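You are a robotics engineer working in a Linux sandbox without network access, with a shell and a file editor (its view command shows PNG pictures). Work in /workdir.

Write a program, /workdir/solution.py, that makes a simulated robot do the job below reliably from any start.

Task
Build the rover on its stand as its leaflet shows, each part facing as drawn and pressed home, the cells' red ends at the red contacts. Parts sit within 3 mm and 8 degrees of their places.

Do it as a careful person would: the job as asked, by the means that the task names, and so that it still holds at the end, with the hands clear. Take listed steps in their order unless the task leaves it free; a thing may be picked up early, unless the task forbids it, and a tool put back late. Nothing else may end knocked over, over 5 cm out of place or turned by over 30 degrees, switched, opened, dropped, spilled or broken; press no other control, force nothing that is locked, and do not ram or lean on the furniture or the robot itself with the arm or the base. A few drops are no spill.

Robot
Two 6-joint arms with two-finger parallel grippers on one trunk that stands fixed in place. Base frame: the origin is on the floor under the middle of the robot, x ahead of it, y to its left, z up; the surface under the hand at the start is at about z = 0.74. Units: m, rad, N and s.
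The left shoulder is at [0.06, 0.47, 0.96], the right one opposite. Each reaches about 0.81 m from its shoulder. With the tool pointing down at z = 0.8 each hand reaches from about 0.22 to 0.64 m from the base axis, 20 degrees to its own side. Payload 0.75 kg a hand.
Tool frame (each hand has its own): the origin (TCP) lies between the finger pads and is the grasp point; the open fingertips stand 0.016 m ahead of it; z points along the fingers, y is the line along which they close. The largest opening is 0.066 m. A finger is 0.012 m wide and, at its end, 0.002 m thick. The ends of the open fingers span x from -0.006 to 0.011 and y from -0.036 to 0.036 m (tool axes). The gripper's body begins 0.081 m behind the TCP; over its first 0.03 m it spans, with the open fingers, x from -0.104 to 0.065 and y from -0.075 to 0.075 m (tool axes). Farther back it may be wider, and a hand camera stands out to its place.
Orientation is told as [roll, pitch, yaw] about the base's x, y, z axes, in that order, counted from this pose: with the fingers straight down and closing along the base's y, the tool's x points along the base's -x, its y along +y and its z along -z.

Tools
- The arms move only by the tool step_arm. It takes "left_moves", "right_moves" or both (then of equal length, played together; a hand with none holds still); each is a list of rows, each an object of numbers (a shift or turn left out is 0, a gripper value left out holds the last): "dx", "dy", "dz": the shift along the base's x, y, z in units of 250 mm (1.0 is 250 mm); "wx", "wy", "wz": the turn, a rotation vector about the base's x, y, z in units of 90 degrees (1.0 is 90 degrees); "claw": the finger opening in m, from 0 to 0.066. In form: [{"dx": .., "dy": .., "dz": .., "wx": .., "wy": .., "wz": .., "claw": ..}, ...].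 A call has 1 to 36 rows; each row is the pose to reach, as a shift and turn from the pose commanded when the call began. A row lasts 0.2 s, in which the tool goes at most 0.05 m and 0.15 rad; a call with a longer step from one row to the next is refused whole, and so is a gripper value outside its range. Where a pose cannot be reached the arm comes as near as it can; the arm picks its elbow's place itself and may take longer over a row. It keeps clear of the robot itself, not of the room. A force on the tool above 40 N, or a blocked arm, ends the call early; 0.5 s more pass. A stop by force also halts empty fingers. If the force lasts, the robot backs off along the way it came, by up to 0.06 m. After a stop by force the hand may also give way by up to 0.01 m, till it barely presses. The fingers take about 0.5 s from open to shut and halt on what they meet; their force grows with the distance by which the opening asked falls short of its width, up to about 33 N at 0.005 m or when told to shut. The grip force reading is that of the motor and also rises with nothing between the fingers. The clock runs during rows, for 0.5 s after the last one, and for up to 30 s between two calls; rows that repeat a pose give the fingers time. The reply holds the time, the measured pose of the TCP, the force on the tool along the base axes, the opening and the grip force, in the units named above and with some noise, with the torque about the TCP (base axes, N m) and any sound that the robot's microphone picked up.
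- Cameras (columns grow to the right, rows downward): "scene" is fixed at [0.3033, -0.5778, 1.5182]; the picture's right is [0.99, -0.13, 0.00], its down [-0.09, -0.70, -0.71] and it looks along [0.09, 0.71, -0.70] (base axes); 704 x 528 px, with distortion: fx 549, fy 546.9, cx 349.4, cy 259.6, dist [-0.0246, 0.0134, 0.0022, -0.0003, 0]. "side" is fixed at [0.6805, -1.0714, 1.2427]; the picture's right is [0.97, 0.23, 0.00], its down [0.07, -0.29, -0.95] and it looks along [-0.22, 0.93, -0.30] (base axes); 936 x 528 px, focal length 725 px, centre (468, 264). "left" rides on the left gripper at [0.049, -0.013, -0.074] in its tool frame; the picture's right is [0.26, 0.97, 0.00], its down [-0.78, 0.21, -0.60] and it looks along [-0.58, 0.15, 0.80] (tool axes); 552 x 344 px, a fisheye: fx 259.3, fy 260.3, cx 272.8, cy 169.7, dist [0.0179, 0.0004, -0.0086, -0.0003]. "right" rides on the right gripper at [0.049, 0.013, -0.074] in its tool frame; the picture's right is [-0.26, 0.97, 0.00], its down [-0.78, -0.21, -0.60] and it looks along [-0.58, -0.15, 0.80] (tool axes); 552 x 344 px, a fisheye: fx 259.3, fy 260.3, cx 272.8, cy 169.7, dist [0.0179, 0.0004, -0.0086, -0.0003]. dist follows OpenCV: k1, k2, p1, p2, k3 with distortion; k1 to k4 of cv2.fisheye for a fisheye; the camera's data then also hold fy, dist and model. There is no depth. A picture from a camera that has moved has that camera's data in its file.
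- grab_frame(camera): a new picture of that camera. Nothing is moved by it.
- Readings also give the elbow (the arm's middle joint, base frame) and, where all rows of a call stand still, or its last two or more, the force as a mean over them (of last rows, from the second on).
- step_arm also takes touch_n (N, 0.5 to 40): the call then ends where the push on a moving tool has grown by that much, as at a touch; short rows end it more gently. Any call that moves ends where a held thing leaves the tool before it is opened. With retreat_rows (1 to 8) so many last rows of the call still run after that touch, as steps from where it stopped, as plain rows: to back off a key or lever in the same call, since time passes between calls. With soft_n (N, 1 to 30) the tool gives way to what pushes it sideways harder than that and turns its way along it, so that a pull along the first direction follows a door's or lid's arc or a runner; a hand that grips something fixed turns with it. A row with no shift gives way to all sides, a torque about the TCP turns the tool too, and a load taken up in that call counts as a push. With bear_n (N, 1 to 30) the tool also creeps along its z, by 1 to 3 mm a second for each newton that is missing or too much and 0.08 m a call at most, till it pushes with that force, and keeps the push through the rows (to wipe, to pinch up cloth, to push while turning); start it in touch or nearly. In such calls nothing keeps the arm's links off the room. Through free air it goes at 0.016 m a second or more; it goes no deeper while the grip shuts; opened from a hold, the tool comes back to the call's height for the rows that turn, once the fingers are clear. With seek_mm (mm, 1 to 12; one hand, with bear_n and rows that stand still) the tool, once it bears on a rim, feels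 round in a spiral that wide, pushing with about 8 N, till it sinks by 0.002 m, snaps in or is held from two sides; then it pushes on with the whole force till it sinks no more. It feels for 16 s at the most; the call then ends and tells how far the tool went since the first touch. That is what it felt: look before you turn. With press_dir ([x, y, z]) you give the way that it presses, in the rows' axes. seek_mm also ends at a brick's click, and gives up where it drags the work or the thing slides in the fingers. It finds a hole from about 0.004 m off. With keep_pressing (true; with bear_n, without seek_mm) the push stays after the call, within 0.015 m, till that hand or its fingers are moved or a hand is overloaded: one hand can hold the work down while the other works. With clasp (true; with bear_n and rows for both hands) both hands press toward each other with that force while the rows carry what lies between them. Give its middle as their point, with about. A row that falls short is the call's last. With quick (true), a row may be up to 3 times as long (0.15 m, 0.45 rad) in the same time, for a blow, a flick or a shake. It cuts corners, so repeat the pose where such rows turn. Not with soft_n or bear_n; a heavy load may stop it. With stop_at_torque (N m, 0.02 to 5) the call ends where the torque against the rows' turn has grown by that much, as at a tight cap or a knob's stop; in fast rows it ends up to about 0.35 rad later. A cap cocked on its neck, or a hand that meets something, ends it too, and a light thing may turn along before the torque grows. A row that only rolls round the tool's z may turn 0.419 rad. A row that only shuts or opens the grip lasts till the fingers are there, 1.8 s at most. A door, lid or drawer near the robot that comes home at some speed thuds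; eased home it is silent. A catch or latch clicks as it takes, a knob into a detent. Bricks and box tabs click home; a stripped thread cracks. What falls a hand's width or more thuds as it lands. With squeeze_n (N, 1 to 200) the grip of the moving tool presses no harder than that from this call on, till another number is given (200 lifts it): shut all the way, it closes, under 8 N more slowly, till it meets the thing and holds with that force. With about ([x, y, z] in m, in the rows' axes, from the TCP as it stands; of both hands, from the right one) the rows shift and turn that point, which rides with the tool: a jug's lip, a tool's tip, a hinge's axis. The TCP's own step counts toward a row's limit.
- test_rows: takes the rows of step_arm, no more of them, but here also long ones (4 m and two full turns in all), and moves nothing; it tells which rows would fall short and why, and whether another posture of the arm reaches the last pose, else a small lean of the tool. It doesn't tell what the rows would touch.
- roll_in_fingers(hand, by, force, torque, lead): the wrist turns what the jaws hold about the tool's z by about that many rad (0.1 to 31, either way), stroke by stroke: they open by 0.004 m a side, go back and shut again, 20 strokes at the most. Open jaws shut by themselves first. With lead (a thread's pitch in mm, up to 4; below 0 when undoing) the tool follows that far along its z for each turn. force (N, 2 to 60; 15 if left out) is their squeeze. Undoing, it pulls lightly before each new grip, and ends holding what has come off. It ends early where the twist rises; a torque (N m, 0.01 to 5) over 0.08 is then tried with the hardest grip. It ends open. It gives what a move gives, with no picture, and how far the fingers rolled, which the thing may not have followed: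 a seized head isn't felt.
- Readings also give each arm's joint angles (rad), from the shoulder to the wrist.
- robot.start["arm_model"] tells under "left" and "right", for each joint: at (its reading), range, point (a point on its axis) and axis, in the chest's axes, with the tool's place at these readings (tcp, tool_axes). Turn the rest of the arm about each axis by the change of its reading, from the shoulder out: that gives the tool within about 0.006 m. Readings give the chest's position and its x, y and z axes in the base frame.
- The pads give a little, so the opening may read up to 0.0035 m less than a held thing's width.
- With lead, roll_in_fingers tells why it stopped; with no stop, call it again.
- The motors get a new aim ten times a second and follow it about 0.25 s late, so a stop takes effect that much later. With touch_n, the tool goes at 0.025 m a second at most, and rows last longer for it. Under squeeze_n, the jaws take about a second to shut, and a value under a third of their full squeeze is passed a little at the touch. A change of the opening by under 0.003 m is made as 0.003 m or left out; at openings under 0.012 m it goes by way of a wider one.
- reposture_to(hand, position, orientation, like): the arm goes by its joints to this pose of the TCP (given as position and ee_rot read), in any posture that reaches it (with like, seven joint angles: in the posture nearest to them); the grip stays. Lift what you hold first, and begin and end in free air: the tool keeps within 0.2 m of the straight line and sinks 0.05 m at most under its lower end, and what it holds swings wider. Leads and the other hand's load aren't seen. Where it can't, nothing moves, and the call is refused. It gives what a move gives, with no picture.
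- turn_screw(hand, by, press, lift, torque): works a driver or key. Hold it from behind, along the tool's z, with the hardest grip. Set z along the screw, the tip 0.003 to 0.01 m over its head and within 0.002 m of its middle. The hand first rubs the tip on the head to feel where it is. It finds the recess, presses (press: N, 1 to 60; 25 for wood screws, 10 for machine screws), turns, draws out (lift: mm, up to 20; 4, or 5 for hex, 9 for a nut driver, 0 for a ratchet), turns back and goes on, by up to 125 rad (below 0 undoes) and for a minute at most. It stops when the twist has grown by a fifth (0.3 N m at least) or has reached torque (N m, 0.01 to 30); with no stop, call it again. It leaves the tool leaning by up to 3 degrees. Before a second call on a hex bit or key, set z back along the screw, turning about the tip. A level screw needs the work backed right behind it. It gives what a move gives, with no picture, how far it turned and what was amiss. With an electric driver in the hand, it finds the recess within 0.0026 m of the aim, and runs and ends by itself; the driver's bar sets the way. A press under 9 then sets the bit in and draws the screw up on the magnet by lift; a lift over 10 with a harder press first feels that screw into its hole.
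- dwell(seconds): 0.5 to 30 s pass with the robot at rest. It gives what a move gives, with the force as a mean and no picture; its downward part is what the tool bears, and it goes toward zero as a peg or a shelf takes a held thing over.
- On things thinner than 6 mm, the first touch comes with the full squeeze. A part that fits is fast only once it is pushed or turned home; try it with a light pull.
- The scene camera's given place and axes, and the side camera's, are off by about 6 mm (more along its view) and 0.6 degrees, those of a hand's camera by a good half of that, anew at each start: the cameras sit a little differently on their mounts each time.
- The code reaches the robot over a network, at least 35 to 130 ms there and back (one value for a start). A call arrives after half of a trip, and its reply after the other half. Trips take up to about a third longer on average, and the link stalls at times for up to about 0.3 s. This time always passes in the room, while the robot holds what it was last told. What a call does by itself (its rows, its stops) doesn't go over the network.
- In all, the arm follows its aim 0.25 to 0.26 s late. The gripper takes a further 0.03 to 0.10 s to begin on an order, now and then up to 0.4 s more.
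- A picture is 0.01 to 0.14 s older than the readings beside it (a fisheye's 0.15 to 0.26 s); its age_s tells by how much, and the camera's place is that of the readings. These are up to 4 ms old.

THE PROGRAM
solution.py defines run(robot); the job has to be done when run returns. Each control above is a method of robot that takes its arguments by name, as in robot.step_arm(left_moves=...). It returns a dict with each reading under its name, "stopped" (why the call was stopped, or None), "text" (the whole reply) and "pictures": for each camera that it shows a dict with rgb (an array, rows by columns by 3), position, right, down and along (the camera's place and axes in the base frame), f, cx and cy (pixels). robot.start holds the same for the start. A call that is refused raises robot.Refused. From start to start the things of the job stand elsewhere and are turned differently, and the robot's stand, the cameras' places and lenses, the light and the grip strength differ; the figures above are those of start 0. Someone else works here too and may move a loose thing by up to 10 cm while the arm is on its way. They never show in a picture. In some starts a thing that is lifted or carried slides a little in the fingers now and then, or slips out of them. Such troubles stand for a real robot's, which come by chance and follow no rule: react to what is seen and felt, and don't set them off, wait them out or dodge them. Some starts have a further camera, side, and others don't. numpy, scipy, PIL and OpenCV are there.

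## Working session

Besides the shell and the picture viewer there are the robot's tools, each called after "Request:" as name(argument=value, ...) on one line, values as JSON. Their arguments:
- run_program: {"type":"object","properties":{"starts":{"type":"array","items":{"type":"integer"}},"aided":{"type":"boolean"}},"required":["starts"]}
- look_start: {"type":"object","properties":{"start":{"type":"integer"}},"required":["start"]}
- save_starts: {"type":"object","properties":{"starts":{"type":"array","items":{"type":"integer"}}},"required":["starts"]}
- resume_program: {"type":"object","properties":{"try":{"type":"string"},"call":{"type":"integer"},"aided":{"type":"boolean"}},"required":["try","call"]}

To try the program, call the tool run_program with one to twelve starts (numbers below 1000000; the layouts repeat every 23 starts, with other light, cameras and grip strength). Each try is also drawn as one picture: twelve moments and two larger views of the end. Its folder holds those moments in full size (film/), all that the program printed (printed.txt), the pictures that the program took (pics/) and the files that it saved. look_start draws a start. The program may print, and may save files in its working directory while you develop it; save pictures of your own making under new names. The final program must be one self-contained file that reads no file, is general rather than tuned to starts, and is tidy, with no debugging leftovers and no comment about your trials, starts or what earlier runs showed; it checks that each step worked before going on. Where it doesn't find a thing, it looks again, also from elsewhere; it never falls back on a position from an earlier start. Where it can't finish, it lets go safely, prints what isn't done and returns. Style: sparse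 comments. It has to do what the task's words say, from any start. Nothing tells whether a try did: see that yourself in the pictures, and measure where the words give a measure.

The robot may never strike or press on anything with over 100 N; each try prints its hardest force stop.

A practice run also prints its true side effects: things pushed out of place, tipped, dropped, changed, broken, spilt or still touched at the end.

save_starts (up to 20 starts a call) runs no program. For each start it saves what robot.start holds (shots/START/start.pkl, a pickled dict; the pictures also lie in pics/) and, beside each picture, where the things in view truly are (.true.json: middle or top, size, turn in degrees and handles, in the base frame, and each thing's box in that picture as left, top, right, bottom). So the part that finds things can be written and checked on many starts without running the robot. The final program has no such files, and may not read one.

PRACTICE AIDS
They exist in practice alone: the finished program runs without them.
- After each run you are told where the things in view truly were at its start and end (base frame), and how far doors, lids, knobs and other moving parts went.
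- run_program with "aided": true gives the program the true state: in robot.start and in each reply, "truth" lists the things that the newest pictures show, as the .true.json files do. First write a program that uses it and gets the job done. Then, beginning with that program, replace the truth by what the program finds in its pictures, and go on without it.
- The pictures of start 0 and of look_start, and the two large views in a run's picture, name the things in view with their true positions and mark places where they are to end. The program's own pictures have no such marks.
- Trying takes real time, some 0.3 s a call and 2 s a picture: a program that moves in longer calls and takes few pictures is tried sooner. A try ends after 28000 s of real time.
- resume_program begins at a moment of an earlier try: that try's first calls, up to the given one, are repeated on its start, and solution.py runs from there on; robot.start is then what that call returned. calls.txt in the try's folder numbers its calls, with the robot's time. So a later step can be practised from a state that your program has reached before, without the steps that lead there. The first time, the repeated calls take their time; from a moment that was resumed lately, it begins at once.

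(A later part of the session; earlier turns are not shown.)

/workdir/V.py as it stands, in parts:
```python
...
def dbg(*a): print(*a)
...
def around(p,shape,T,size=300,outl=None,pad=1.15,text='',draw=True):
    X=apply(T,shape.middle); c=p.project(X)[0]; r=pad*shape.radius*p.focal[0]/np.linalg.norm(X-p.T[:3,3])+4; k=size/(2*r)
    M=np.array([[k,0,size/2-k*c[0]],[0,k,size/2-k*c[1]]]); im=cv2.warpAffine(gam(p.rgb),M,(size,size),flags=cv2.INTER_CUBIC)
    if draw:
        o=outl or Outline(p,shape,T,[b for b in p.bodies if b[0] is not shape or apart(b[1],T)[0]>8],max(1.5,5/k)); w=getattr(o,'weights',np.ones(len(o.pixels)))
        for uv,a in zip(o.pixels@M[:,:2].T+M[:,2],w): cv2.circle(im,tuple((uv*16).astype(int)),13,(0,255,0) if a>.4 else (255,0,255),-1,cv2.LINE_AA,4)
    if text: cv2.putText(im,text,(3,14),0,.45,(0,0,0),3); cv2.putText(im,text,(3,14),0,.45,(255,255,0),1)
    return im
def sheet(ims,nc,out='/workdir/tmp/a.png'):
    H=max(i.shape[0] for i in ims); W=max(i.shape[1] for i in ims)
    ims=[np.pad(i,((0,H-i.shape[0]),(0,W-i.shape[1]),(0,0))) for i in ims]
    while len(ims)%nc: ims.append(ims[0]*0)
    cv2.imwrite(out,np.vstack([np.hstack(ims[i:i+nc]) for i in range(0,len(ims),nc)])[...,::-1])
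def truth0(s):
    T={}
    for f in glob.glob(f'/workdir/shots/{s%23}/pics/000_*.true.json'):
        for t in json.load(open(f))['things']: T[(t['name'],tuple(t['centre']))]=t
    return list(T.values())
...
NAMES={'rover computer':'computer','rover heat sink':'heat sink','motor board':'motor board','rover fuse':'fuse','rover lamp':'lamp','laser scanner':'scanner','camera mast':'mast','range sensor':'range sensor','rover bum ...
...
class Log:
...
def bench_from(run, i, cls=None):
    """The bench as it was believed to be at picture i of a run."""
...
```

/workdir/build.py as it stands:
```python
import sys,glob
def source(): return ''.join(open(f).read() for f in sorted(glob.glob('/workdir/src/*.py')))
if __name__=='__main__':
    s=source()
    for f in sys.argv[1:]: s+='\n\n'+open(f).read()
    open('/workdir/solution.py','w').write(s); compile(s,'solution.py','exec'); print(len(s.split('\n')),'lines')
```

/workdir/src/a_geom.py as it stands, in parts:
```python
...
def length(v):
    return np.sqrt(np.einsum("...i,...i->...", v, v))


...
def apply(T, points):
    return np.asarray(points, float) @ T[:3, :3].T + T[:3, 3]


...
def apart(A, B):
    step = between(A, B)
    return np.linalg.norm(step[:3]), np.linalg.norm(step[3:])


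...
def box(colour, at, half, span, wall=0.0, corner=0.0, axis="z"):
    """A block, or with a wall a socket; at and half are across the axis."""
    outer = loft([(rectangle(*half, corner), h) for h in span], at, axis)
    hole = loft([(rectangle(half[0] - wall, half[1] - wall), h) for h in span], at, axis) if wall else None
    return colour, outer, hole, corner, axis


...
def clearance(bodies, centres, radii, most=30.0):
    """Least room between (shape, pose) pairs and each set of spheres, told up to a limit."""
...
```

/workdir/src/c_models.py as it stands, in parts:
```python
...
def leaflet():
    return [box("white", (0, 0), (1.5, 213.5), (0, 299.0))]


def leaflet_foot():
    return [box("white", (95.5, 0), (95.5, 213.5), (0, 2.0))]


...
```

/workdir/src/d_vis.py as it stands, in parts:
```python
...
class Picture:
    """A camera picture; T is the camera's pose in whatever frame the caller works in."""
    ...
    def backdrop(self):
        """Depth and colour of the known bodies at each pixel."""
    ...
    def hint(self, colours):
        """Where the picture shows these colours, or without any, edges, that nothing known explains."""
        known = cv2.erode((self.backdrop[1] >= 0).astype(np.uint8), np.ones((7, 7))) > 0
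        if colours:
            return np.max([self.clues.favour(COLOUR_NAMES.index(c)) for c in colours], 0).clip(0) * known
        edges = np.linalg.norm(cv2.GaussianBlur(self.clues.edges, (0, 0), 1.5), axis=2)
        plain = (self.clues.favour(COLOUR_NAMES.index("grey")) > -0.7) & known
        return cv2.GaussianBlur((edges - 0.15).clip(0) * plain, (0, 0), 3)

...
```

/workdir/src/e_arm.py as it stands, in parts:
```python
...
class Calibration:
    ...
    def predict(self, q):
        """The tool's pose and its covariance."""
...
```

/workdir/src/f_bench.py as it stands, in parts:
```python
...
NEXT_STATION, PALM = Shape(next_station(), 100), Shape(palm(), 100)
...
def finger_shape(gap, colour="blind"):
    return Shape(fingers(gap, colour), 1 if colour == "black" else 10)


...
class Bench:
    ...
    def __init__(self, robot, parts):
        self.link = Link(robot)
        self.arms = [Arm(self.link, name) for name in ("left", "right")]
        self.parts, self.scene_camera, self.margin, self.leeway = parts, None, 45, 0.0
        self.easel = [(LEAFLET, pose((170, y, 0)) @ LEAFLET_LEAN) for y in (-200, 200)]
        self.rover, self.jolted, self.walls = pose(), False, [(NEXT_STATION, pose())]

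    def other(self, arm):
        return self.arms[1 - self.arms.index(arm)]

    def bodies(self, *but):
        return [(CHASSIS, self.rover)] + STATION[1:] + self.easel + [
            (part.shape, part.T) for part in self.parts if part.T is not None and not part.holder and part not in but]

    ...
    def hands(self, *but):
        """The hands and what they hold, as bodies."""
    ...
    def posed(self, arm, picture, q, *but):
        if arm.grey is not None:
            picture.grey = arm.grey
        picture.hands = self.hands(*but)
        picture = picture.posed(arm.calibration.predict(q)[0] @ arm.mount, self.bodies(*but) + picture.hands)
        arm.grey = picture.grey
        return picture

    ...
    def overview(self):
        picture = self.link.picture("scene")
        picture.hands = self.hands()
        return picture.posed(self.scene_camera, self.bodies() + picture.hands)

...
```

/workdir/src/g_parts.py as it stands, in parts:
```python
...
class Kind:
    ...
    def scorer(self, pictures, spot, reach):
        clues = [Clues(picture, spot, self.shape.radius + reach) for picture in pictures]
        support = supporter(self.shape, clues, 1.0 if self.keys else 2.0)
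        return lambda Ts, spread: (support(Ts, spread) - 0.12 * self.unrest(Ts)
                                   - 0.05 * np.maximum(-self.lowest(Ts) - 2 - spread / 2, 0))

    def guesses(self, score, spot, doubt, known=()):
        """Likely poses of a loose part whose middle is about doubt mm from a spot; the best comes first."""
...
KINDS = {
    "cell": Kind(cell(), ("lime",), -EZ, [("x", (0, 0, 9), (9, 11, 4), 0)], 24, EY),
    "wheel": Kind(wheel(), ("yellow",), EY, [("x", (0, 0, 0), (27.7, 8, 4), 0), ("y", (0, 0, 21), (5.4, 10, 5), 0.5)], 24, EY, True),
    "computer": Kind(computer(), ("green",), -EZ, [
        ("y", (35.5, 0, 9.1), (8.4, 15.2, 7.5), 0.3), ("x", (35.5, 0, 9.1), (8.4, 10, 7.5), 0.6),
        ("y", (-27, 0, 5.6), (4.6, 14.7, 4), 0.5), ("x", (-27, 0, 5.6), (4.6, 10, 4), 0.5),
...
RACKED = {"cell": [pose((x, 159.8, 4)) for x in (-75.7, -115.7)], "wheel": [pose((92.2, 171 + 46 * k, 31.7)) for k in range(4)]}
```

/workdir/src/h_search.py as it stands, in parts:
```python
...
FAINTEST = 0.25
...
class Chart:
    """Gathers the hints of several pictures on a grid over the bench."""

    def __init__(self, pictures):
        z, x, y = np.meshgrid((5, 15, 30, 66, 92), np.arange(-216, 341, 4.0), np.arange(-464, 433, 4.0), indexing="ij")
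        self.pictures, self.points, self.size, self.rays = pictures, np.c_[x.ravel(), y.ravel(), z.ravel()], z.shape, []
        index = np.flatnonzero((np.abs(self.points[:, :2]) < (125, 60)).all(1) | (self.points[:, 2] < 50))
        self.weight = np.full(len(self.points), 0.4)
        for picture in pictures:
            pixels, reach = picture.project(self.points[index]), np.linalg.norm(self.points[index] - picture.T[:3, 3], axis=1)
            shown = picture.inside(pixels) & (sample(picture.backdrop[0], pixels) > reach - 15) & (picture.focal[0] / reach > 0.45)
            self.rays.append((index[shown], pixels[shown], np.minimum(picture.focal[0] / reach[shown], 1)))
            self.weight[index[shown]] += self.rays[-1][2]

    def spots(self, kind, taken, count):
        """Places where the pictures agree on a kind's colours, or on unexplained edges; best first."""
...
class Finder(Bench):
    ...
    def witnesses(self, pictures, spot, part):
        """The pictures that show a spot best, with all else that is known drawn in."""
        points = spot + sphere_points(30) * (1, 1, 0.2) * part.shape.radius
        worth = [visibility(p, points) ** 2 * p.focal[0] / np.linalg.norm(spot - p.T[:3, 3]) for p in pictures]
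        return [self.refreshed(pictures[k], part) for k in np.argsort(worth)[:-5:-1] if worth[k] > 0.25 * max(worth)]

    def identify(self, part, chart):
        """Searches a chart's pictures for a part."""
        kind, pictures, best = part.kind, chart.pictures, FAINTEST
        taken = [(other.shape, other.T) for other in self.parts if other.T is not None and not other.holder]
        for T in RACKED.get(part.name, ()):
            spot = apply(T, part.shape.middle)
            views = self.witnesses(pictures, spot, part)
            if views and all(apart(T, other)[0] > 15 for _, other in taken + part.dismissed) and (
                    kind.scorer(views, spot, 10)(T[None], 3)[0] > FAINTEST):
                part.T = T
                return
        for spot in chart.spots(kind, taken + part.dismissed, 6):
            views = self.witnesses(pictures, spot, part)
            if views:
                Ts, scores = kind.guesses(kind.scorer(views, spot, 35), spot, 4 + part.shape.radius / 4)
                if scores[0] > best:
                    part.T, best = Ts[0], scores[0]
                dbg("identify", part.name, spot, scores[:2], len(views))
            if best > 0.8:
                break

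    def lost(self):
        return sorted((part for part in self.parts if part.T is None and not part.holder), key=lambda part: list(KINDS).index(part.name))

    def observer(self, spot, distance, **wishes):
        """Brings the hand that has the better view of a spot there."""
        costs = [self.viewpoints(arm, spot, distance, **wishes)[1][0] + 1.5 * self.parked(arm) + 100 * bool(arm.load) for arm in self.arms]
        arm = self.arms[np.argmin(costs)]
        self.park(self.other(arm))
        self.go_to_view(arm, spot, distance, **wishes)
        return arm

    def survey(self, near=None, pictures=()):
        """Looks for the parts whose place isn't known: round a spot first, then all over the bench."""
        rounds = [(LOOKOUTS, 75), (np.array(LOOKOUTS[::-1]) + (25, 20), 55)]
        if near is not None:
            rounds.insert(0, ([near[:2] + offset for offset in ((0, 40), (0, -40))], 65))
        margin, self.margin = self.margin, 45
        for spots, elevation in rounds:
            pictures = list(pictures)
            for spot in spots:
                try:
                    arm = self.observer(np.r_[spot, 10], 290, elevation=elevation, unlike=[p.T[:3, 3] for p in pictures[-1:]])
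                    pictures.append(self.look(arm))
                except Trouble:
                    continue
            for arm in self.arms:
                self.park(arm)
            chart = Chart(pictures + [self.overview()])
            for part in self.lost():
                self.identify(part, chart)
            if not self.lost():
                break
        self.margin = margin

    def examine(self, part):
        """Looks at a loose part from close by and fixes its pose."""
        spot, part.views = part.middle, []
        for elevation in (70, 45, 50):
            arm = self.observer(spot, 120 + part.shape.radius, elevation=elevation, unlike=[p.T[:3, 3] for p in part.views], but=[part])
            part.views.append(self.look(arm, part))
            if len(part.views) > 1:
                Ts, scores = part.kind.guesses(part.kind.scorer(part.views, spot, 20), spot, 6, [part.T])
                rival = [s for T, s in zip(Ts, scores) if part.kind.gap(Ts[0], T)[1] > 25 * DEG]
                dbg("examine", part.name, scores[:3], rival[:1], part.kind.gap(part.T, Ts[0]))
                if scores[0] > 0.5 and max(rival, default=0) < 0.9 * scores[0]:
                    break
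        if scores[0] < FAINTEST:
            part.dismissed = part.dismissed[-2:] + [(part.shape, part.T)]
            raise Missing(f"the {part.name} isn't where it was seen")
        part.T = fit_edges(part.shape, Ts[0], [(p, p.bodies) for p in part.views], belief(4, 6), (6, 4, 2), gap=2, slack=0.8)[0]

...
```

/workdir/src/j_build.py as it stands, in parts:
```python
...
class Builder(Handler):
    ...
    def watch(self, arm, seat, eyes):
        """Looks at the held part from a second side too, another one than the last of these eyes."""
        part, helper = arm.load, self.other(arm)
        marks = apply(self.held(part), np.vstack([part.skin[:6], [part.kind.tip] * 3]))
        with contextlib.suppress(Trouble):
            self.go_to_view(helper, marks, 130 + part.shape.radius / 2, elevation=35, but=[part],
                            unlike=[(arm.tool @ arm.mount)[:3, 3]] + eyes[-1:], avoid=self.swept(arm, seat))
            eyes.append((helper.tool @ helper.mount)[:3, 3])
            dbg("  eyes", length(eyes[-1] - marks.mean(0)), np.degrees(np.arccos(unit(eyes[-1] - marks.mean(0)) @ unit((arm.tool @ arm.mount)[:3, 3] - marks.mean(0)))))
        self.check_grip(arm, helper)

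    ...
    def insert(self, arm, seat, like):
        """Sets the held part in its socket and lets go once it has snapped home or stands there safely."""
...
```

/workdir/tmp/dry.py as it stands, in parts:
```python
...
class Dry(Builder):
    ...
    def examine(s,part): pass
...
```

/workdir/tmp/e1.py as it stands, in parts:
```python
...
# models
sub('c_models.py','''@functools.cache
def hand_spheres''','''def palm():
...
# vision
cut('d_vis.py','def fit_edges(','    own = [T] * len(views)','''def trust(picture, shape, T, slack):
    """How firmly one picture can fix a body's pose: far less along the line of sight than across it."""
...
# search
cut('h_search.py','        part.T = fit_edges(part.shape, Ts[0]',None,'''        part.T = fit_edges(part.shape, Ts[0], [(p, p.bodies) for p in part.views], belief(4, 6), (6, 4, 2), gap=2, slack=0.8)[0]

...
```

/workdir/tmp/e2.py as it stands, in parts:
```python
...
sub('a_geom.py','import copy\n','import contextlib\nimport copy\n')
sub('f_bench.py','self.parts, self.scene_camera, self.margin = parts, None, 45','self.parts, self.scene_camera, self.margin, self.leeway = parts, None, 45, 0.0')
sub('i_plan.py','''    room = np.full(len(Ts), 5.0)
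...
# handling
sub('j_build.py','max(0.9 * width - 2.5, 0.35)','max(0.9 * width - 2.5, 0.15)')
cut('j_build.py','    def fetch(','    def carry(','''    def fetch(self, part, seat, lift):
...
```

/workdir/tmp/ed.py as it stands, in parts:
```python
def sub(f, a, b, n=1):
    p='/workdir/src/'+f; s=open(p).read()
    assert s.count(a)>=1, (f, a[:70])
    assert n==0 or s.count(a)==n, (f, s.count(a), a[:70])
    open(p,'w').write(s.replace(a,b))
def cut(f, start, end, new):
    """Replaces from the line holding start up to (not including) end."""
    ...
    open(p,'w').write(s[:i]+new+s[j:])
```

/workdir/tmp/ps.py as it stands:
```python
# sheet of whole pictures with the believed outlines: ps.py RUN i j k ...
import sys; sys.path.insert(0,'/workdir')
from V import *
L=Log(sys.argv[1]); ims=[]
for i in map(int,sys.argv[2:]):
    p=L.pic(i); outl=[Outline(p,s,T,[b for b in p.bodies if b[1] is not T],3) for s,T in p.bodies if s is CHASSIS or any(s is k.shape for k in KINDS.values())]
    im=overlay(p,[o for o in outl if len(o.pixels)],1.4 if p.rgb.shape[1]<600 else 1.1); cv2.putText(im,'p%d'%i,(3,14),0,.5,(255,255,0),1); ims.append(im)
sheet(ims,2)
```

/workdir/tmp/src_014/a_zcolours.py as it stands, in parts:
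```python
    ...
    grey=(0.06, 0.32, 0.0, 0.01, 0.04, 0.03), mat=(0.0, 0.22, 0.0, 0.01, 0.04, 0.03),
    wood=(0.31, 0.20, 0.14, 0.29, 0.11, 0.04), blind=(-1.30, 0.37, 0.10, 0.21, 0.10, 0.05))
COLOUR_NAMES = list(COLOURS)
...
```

Request:
look_start(start=20)

```text
t: 0.0
left_position: [0.3347, 0.111, 0.9904]
left_ee_rot: [0.014, 0.01, -0.005]
left_ft_force: [0.2, 0.8, -0.1]
left_torque: [0.02, 0.03, 0.01]
left_finger_gap: 0.0659
left_grasp_force: 0.1
left_joint angles: [0.918, 0.344, 0.0, 1.333, 0.0, 1.482, 0.913]
left_elbow: [0.156, 0.3449, 1.222]
right_position: [0.3118, -0.1657, 1.0858]
right_ee_rot: [-0.012, 0.012, 0.005]
right_ft_force: [0.1, 0.4, 0.2]
right_torque: [-0.02, -0.03, -0.01]
right_finger_gap: 0.0659
right_grasp_force: 0.1
right_joint angles: [0.88, 0.14, 0.0, 1.309, 0.002, 1.71, 0.874]
right_elbow: [0.1241, -0.393, 1.249]
chest position: [-0.0, -0.0001, 0.9599]
chest axes: [[1.0, 0.0, 0.0], [0.0, 1.0, 0.0], [0.0, 0.0, 1.0]]
pictures: runs/015_start20/pics/000_scene.png, runs/015_start20/pics/000_right.png, runs/015_start20/pics/000_left.png, runs/015_start20/pics/000_side.png
```

View /workdir/runs/015_start20/pics/000_scene.png

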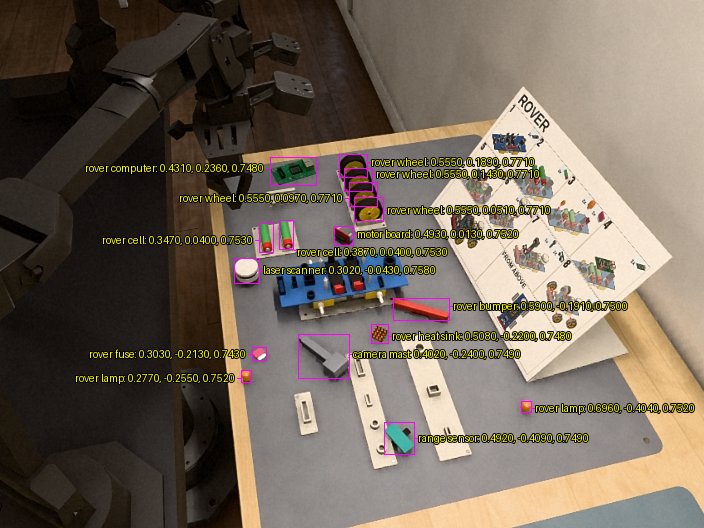

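```bash
cd /workdir; grep -E "identify (motor|scanner)" runs/014_start20/dbg.txt | cut -c1-100 | head -14
cat > tmp/q3.py <<'E'
exec(open('/workdir/V.py').read())
np.set_printoptions(precision=0)
for run in sys.argv[1:]:
    L=Log(run); e=L.pics[int(re.search(r'p(\d+) identify',open(f'runs/{run}/dbg.txt').read()).group(1))+1]; tr=truth0(L.n)
    out=[]
    for n,T,*_ in e['parts']:
        c=np.array([t['centre'] for t in tr if NAMES.get(t['name'])==n])*1000-L.c
        if T is None: out.append(n+' none'); continue
        m=apply(T,KINDS[n].shape.middle); d=length(c-m).min()
        if d>9: out.append('%s %s off %.0f'%(n,m,d))
    print(run,'leaflet',e['easel'][0][:3,3],out)
E
OMP_NUM_THREADS=1 python tmp/q3.py 014_start{0,4,6,13,20}; python tmp/ps.py 014_start20 17 13 10 9
```

```text
  82 c41 p17 identify motor board [244.  92.  30.] [0.3 0.2] 4
  82 c41 p17 identify motor board [ 32. 132.  15.] [ 0.2 -0.1] 4
  82 c41 p17 identify motor board [ 260. -132.   30.] [0.2 0.2] 4
  82 c41 p17 identify motor board [-148. -464.    5.] [0.1 0.1] 4
  82 c41 p17 identify motor board [ -28. -464.    5.] [-0.  -0.1] 4
  82 c41 p17 identify motor board [  84. -464.    5.] [-0.3 -0.3] 4
  82 c41 p17 identify scanner [ 336. -204.    5.] [0.2 0.2] 1
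  82 c41 p17 identify scanner [ 292. -192.    5.] [0.2 0.2] 1
  82 c41 p17 identify scanner [ 296. -156.    5.] [0.3 0.2] 1
  82 c41 p17 identify scanner [ 340. -168.    5.] [0. 0.] 1
  82 c41 p17 identify scanner [ 308. -224.   15.] [0.2 0.2] 1
  82 c41 p17 identify scanner [ 324. -136.    5.] [0. 0.] 1
1563 c1041 p164 identify motor board [ 32. 136.   5.] [1.  0.6] 3
1800 c1195 p194 identify scanner [-176.  132.    5.] [1.2 1.1] 1
014_start0 leaflet [253.  55.   0.] []
014_start4 leaflet [171.  70.   0.] ['lamp none']
014_start6 leaflet [205.  79.   0.] []
014_start13 leaflet [257.  23.   0.] []
014_start20 leaflet [245. -33.   0.] ['motor board [254.  99.  30.] off 226', 'scanner [ 277. -160.   19.] off 497']
```

View /workdir/tmp/a.png

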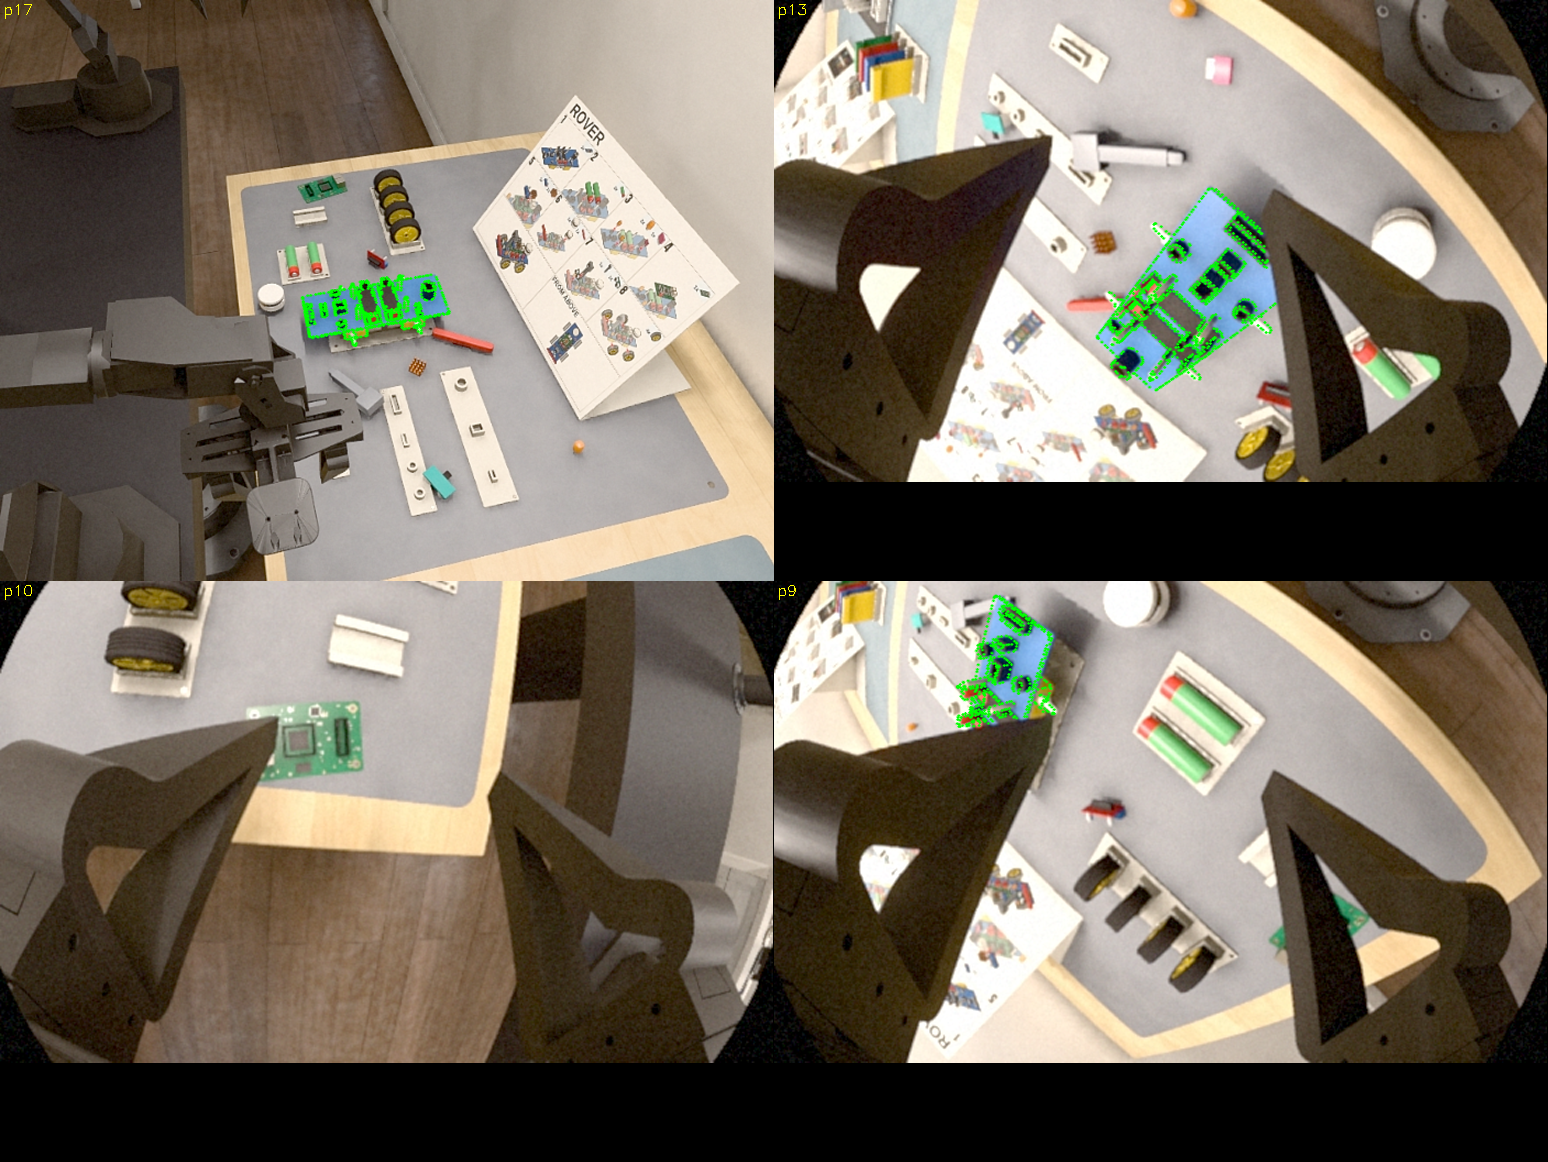

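```bash
cd /workdir; cat >> V.py <<'E'
def survey_pictures(run):
    """The bench at the first identification and the pictures taken until then, posed by the final calibration."""
    n=int(re.search(r'p(\d+) identify',open(f'/workdir/runs/{run}/dbg.txt').read()).group(1)); L,b=bench_from(run,n); P=[]
    for i,e in enumerate(L.pics[:n+1]):
        p=Picture(dict(e['data'],rgb=cv2.imdecode(e['jpg'],1))); k={'left':0,'right':1}.get(e['cam']); tools=[a.calibration.predict(q)[0] for a,q in zip(b.arms,e['q'])]
        p.hands=[x for g,t in zip(e['gap'],tools) for x in ((finger_shape(round(g) or -2),t),(PALM,t))]
        P.append(p.posed(b.scene_camera if k is None else tools[k]@b.arms[k].mount,b.bodies()+p.hands))
    return L,b,P
def true_middles(L,name): return np.array([t['centre'] for t in truth0(L.n) if NAMES.get(t['name'])==name])*1000-L.c
E
cat > tmp/q3.py <<'E'
exec(open('/workdir/V.py').read())
np.set_printoptions(precision=2)
L,b,P=survey_pictures('014_start20'); part=[p for p in b.parts if p.name=='motor board'][0]; spot=np.array([32,132,15.])
V=b.witnesses(P,spot,part); k=part.kind
for _ in range(3):
    Ts,s=k.guesses(k.scorer(V,spot,35),spot,4+part.shape.radius/4); print(s,Ts[0][2,:3],apply(Ts[0],part.shape.middle))
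print([k.scorer([v],spot,35)(Ts[:1],1) for v in V])
sheet([around(v,part.shape,Ts[0],260,pad=2) for v in V],4)
E
OMP_NUM_THREADS=1 python tmp/q3.py; cat runs/014_*/dbg.txt | grep " examine" | sed -E 's/.*examine ([a-z ]+) \[ *([-0-9.]+).*/\1 \2/' | awk '{k=$1; a[k]=a[k]" "$NF} END{for(k in a) print k,a[k]}' | cut -c1-220
```

```text
[ 0.9   0.8   0.57  0.19  0.09 -0.04] [ 1.   -0.03  0.  ] [ 30.54 133.02  12.03]
[0.99 0.98 0.88 0.84 0.63 0.62] [ 1.    0.02 -0.08] [ 29.75 132.12  12.35]
[1.03 0.96 0.62 0.46 0.05 0.03] [ 1.    0.02 -0.08] [ 30.4  131.84  11.98]
[array([0.74]), array([0.89]), array([1.16]), array([1.33])]
computer  0.1 -0.1 2. 2.3 2.1 1.5 2. 1.8 1.7 1.8 1.8 1.8 1.6 1.8 2.4 2.
heat  2. 2.2 2. 2. 1.9
wheel  1. 1.1 1.2 1.2 1.3 1.2 0.9 1.2 1.2 1.3 1.3 1.3 1.2 1.1 1.2 1.3 1.2 1.2 1.2 1.2 1.2 1.2 1.2 1.2 1. 1.1 1.7 1.1 1.1 1.1 1.1 1.1 1.1 1.2 1.1 1.1 1. 1.1 1. 1.8 1.2 1.1 1.2 1.1 1.1 1.2 1.1 1.1 1.2 1.1 1.2 1.2 1.1 1.1 1
cell  1.4 1.5 1.5 1.4 1.4 1.4 1.5 1.5 1.4 1.4 1.5 1.4 1.5 1.5 1.4 1.4 1.5 1.5 1.5 1.4 1.5 1.5 1.5
range  1.4 1.3 1.3 1.1 1.3 1.4 1.2 1.3 1.5 1.3 1.3 1.4 1.5 1.5 1.4 1.4 1.5 1.5 1.5 1.5 1.4 1.5 1.5
motor  1.2 1.7 0.2 0.2 1.2 1. 1. 1. 1. 1. 1.1 1.1 1.2 1.4 1.4
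bumper  1.9 1.8 1.7 1.7 1.6 1.7
mast  1. 1. 0.9 0.4 0.5 0.7 1.1 0.8 0.9 1. 0.8 0.8 0.6 1. 0.7 0.8 1.1 1.
scanner  1.3 0.9 0.2 0.2 0.9 1.1 1.3
lamp  1. 0.9 1. 1. 1. 1. 0.9 0.7 1. 0.9 1.
fuse  2. 1.8 1.8 1.8 1.1 0.7 0.6 1.8 2. 1.8 2. 1.1 1.1 1.7 1.9 2. 2.
```

View /workdir/tmp/a.png

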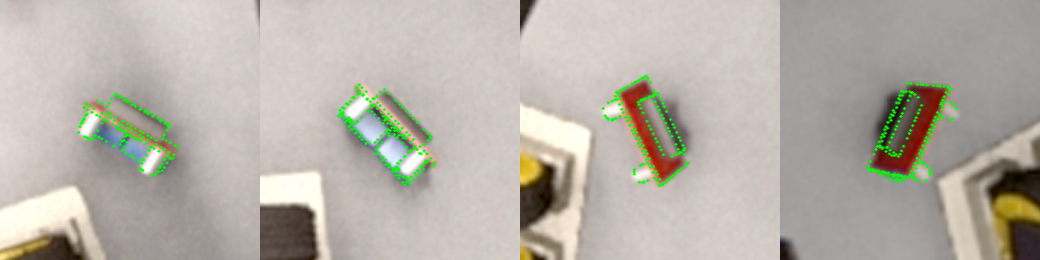

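```bash
cd /workdir; cat > tmp/e3.py <<'E'
import sys; sys.path.insert(0,'/workdir/tmp')
from ed import *
sub('a_zcolours.py','''blind=(-1.30, 0.37, 0.10, 0.21, 0.10, 0.05))''','''blind=(-1.30, 0.37, 0.10, 0.21, 0.10, 0.05),
    paper=(0.30, 0.32, 0.03, 0.10, 0.06, 0.035))''')
sub('c_models.py','box("white", (0, 0), (1.5, 213.5)','box("paper", (0, 0), (1.5, 213.5)')
sub('c_models.py','box("white", (95.5, 0)','box("paper", (95.5, 0)')
sub('d_vis.py','''        known = cv2.erode((self.backdrop[1] >= 0).astype(np.uint8), np.ones((7, 7))) > 0''','''        known = cv2.erode(np.uint8(~np.isin(self.backdrop[1], (-1, COLOUR_NAMES.index("paper")))), np.ones((7, 7))) > 0''')
sub('f_bench.py','''        picture.hands = self.hands(*but)
        picture = picture.posed(arm.calibration.predict(q)[0] @ arm.mount, self.bodies(*but) + picture.hands)''','''        tool = arm.calibration.predict(q)[0]
        picture.hands = self.hands(arm, *but) + [(finger_shape(round(arm.gap) or -2), tool)]
        picture = picture.posed(tool @ arm.mount, self.bodies(*but) + picture.hands)''')
sub('h_search.py','''    def __init__(self, pictures):
        z, x, y = np.meshgrid((5, 15, 30, 66, 92), np.arange(-216, 341, 4.0), np.arange(-464, 433, 4.0), indexing="ij")''','''    def __init__(self, pictures, easel):
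        z, x, y = np.meshgrid((5, 15, 30, 66, 92), np.arange(-216, 341, 4.0), np.arange(-432, 433, 4.0), indexing="ij")''')
sub('h_search.py','''        index = np.flatnonzero((np.abs(self.points[:, :2]) < (125, 60)).all(1) | (self.points[:, 2] < 50))
''','''        index = np.flatnonzero((np.abs(self.points[:, :2]) < (125, 60)).all(1) | (self.points[:, 2] < 50))
        index = index[clearance(easel, self.points[index, None] * (1, 1, 0), np.zeros(1), 5) > 4]
''')
cut('h_search.py','    def identify(','    def lost(','''    def identify(self, part, chart):
        """Searches a chart's pictures for a part; gives the support for the place found."""
        kind, pictures, best = part.kind, chart.pictures, 0.12
        taken = [(other.shape, other.T) for other in self.parts if other.T is not None and not other.holder] + part.dismissed
        for T in RACKED.get(part.name, ()):
            spot = apply(T, part.shape.middle)
            views = self.witnesses(pictures, spot, part)
            if views and all(apart(T, other)[0] > 15 for _, other in taken) and kind.scorer(views, spot, 10)(T[None], 3)[0] > FAINTEST:
                part.T = T
                return 1.0
        for spot in chart.spots(kind, taken, 6):
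            views = self.witnesses(pictures, spot, part)
            if views:
                Ts, scores = kind.guesses(kind.scorer(views, spot, 35), spot, 4 + part.shape.radius / 4)
                if scores[0] > best:
                    part.T, best = Ts[0], scores[0]
                dbg("identify", part.name, spot, scores[:2], len(views))
            if best > 0.8:
                break
        return best

    def confirm(self, part, chart, support):
        """Takes a close look where a part was seen only faintly, and at the next likeliest places if it isn't there."""
        for _ in range(3):
            if part.T is None or support > 0.55:
                return
            try:
                return self.examine(part)
            except Missing:
                part.T = None
                support = self.identify(part, chart)
            except Trouble:
                return
        part.T = part.T if support > 0.55 else None

''')
sub('h_search.py','''            chart = Chart(pictures + [self.overview()])
            for part in self.lost():
                self.identify(part, chart)
''','''            chart = Chart(pictures + [self.overview()], self.easel)
            for part, support in [(part, self.identify(part, chart)) for part in self.lost()]:
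                self.confirm(part, chart, support)
''')
sub('h_search.py','''        if scores[0] < FAINTEST:
            part.dismissed = part.dismissed[-2:] + [(part.shape, part.T)]''','''        if scores[0] < (0.4 if part.kind.keys else 0.28):
            part.dismissed = part.dismissed[-2:] + [(part.shape, part.T)]''')
sub('j_build.py','130 + part.shape.radius / 2','160 + part.shape.radius / 3')
E
python tmp/e3.py; cat > tmp/q3.py <<'E'
exec(open('/workdir/V.py').read())
np.set_printoptions(precision=2)
def dbg(*a): pass
for run in sys.argv[1:]:
    L,b,P=survey_pictures(run); C=Chart(P,b.easel); out=[]
    for p in b.lost():
        s=b.identify(p,C)
        if p.name not in RACKED: out.append('%s %.2f %s'%(p.name[:6],s,'none' if p.T is None else '%.0f'%length(true_middles(L,p.name)-p.middle).min()))
    print(run,' | '.join(out))
E
(OMP_NUM_THREADS=1 python tmp/q3.py 014_start{0,4} & OMP_NUM_THREADS=1 python tmp/q3.py 014_start{6,13,20}; wait); OMP_NUM_THREADS=1 python tmp/dry.py 014_start13 2>&1 | cut -c1-100 | grep -v "next.*insert', [0-9.]*)\]"
```

```text
014_start0 comput 1.81 4 | bumper 1.51 1 | motor  1.17 1 | range  1.36 4 | fuse 1.79 2 | heat s 1.20 2 | lamp 0.93 1 | lamp 0.99 3 | scanne 1.20 2 | mast 0.81 4
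014_start4 comput 1.55 4 | bumper 1.66 1 | motor  0.83 4 | range  1.12 2 | fuse 1.63 2 | heat s 1.69 2 | lamp 0.88 2 | lamp 0.87 2 | scanne 1.14 1 | mast 0.89 3
014_start6 comput 1.96 3 | bumper 1.57 2 | motor  1.02 2 | range  1.38 3 | fuse 1.56 2 | heat s 1.66 2 | lamp 0.95 2 | lamp 0.86 2 | scanne 0.99 2 | mast 1.02 3
014_start13 comput 0.99 3 | bumper 1.62 1 | motor  0.99 2 | range  1.37 2 | fuse 1.86 1 | heat s 1.49 3 | lamp 0.89 2 | lamp 0.91 3 | scanne 0.93 2 | mast 0.97 2
014_start20 comput 1.75 2 | bumper 1.84 1 | motor  1.01 2 | range  1.31 1 | fuse 1.49 1 | heat s 1.43 4 | lamp 0.98 3 | lamp 0.82 2 | scanne 0.65 2 | mast 1.00 0
   0 pick cell left cost 1.7 (0, 0) 18.0 [ 0. -0. -1.] [ 0.   0.  12.6] sunk 0.4 
  22   eyes 214.89922736088562 52.82713915092959
  39 pick cell left cost 1.6 (0, 0) 18.0 [ 0.  0. -1.] [-0.  -0.  12.6] sunk 0.4 
  61   eyes 214.60277687300893 58.062284990873835
  80 pick fuse right cost 11.2 (0, 0) 20.0 [-1.  0.  0.] [ 3.6 -0.  10. ] sunk 0.6 
  95 next fuse right [('insert', inf), ('hand_over', 9.0)]
 137   eyes 205.89032471470153 93.5354210200299
 151 pick lamp right cost 0.9 (0, 0) 14.0 [-0.5  0.1 -0.9] [ 0.  0. 17.] sunk -0.1 
 176   eyes 164.84404972097894 105.26529500849105
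 191 pick lamp right cost 0.6 (0, 0) 14.0 [ 0.2  0.1 -1. ] [ 0.  0. 17.] sunk 0.0 
 212   eyes 206.41004957450895 97.0409025276607
 228 pick computer left cost 2.5 (0, 0) 9.2 [ 0.  -0.3 -1. ] [-27.    0.6   7.9] sunk 0.6 
 259   eyes 177.7651623294888 101.34808761498442
 273 pick heat sink left cost 0.5 (0, 0) 20.0 [ 0.3  0.  -1. ] [ 0.  0. 13.] sunk 0.6 
 302   eyes 165.98714186458704 51.65707659186178
 315 pick motor board right cost 11.9 (0, 0) 40.0 [-0.7  0.  -0.7] [4.5 0.  8.3] sunk 2.0 
 328 next motor board right [('insert', inf), ('hand_over', 12.1)]
 362   eyes 210.28183075668227 110.9195508712191
 378 pick scanner right cost 1.5 (0, 0) 42.0 [-0.7 -0.2 -0.7] [-0.  0. 31.] sunk 1.0 
 406   eyes 210.80034888210957 113.06001740751951
 419 touch left [-26.9  10.  102.3] [ 0.8 -0.3 -0.6] cost 5.9
 452 pick bumper right cost 8.5 (0, 0) 12.0 [-0.7  0.7  0. ] [  3. -28.  14.] sunk -0.5 
 466 next bumper right [('insert', inf), ('hand_over', 8.1)]
 499   eyes 221.73764948782326 92.39733746145274
 502 touch right [ 74.    0.  101.5] [ 0.1  0.6 -0.8] cost 2.7
 530 pick range sensor right cost 12.6 (0, 0) 45.0 [-1.  0.  0.] [ 0.   0.  21.5] sunk 0.9 
 543 next range sensor right [('insert', inf), ('hand_over', 12.2)]
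 584   eyes 212.59083651784005 48.64160066615022
 587 touch right [ 74.    0.  101.5] [ 0.1  0.8 -0.6] cost 3.0
 613 !! the mast can't be reached
 613 !! the mast can't be reached
 613 !! the mast can't be reached
 613 !! the mast can't be reached
 613 !! the mast can't be reached
 613 !! the mast can't be reached
 613 !! the mast can't be reached
 613 !! the mast can't be reached
 613 !! the mast can't be reached
 613 !! the mast can't be reached
 613 !! the mast can't be reached
 613 !! the mast can't be reached
 613 !! the mast can't be reached
 613 !! the mast can't be reached
 613 !! the mast can't be reached
 613 !! the mast can't be reached
 613 !! the mast can't be reached
 613 !! the mast can't be reached
GAVE UP the mast can't be reached
 620 pick wheel left cost 7.3 (0, 0) 20.0 [ 0. -0. -1.] [ 0.  0. 21.] sunk -0.3 
 639 next wheel left [('insert', inf), ('hand_over', 7.7)]
 686   eyes 212.29412891631333 100.26590499640118
 703 pick wheel left cost 3.6 (0, 0) 55.4 [ 0. -0. -1.] [0. 0. 0.] sunk -0.3 
 731   eyes 212.51748028188564 51.22851601044898
 748 pick wheel left cost 1.2 (0, 0) 55.4 [ 0.  -0.7 -0.7] [0. 0. 0.] sunk -0.3 
 780   eyes 271.33356860099553 57.47228533116542
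 797 pick wheel left cost 1.0 (0, 0) 55.4 [ 0.  -0.9 -0.5] [0. 0. 0.] sunk -0.3 
 822   eyes 212.08709386335988 99.92283451798383
cpu 44.77261185646057 t 835.4
```

```bash
cd /workdir; python build.py t_dev.py
```

```text
2533 lines
```

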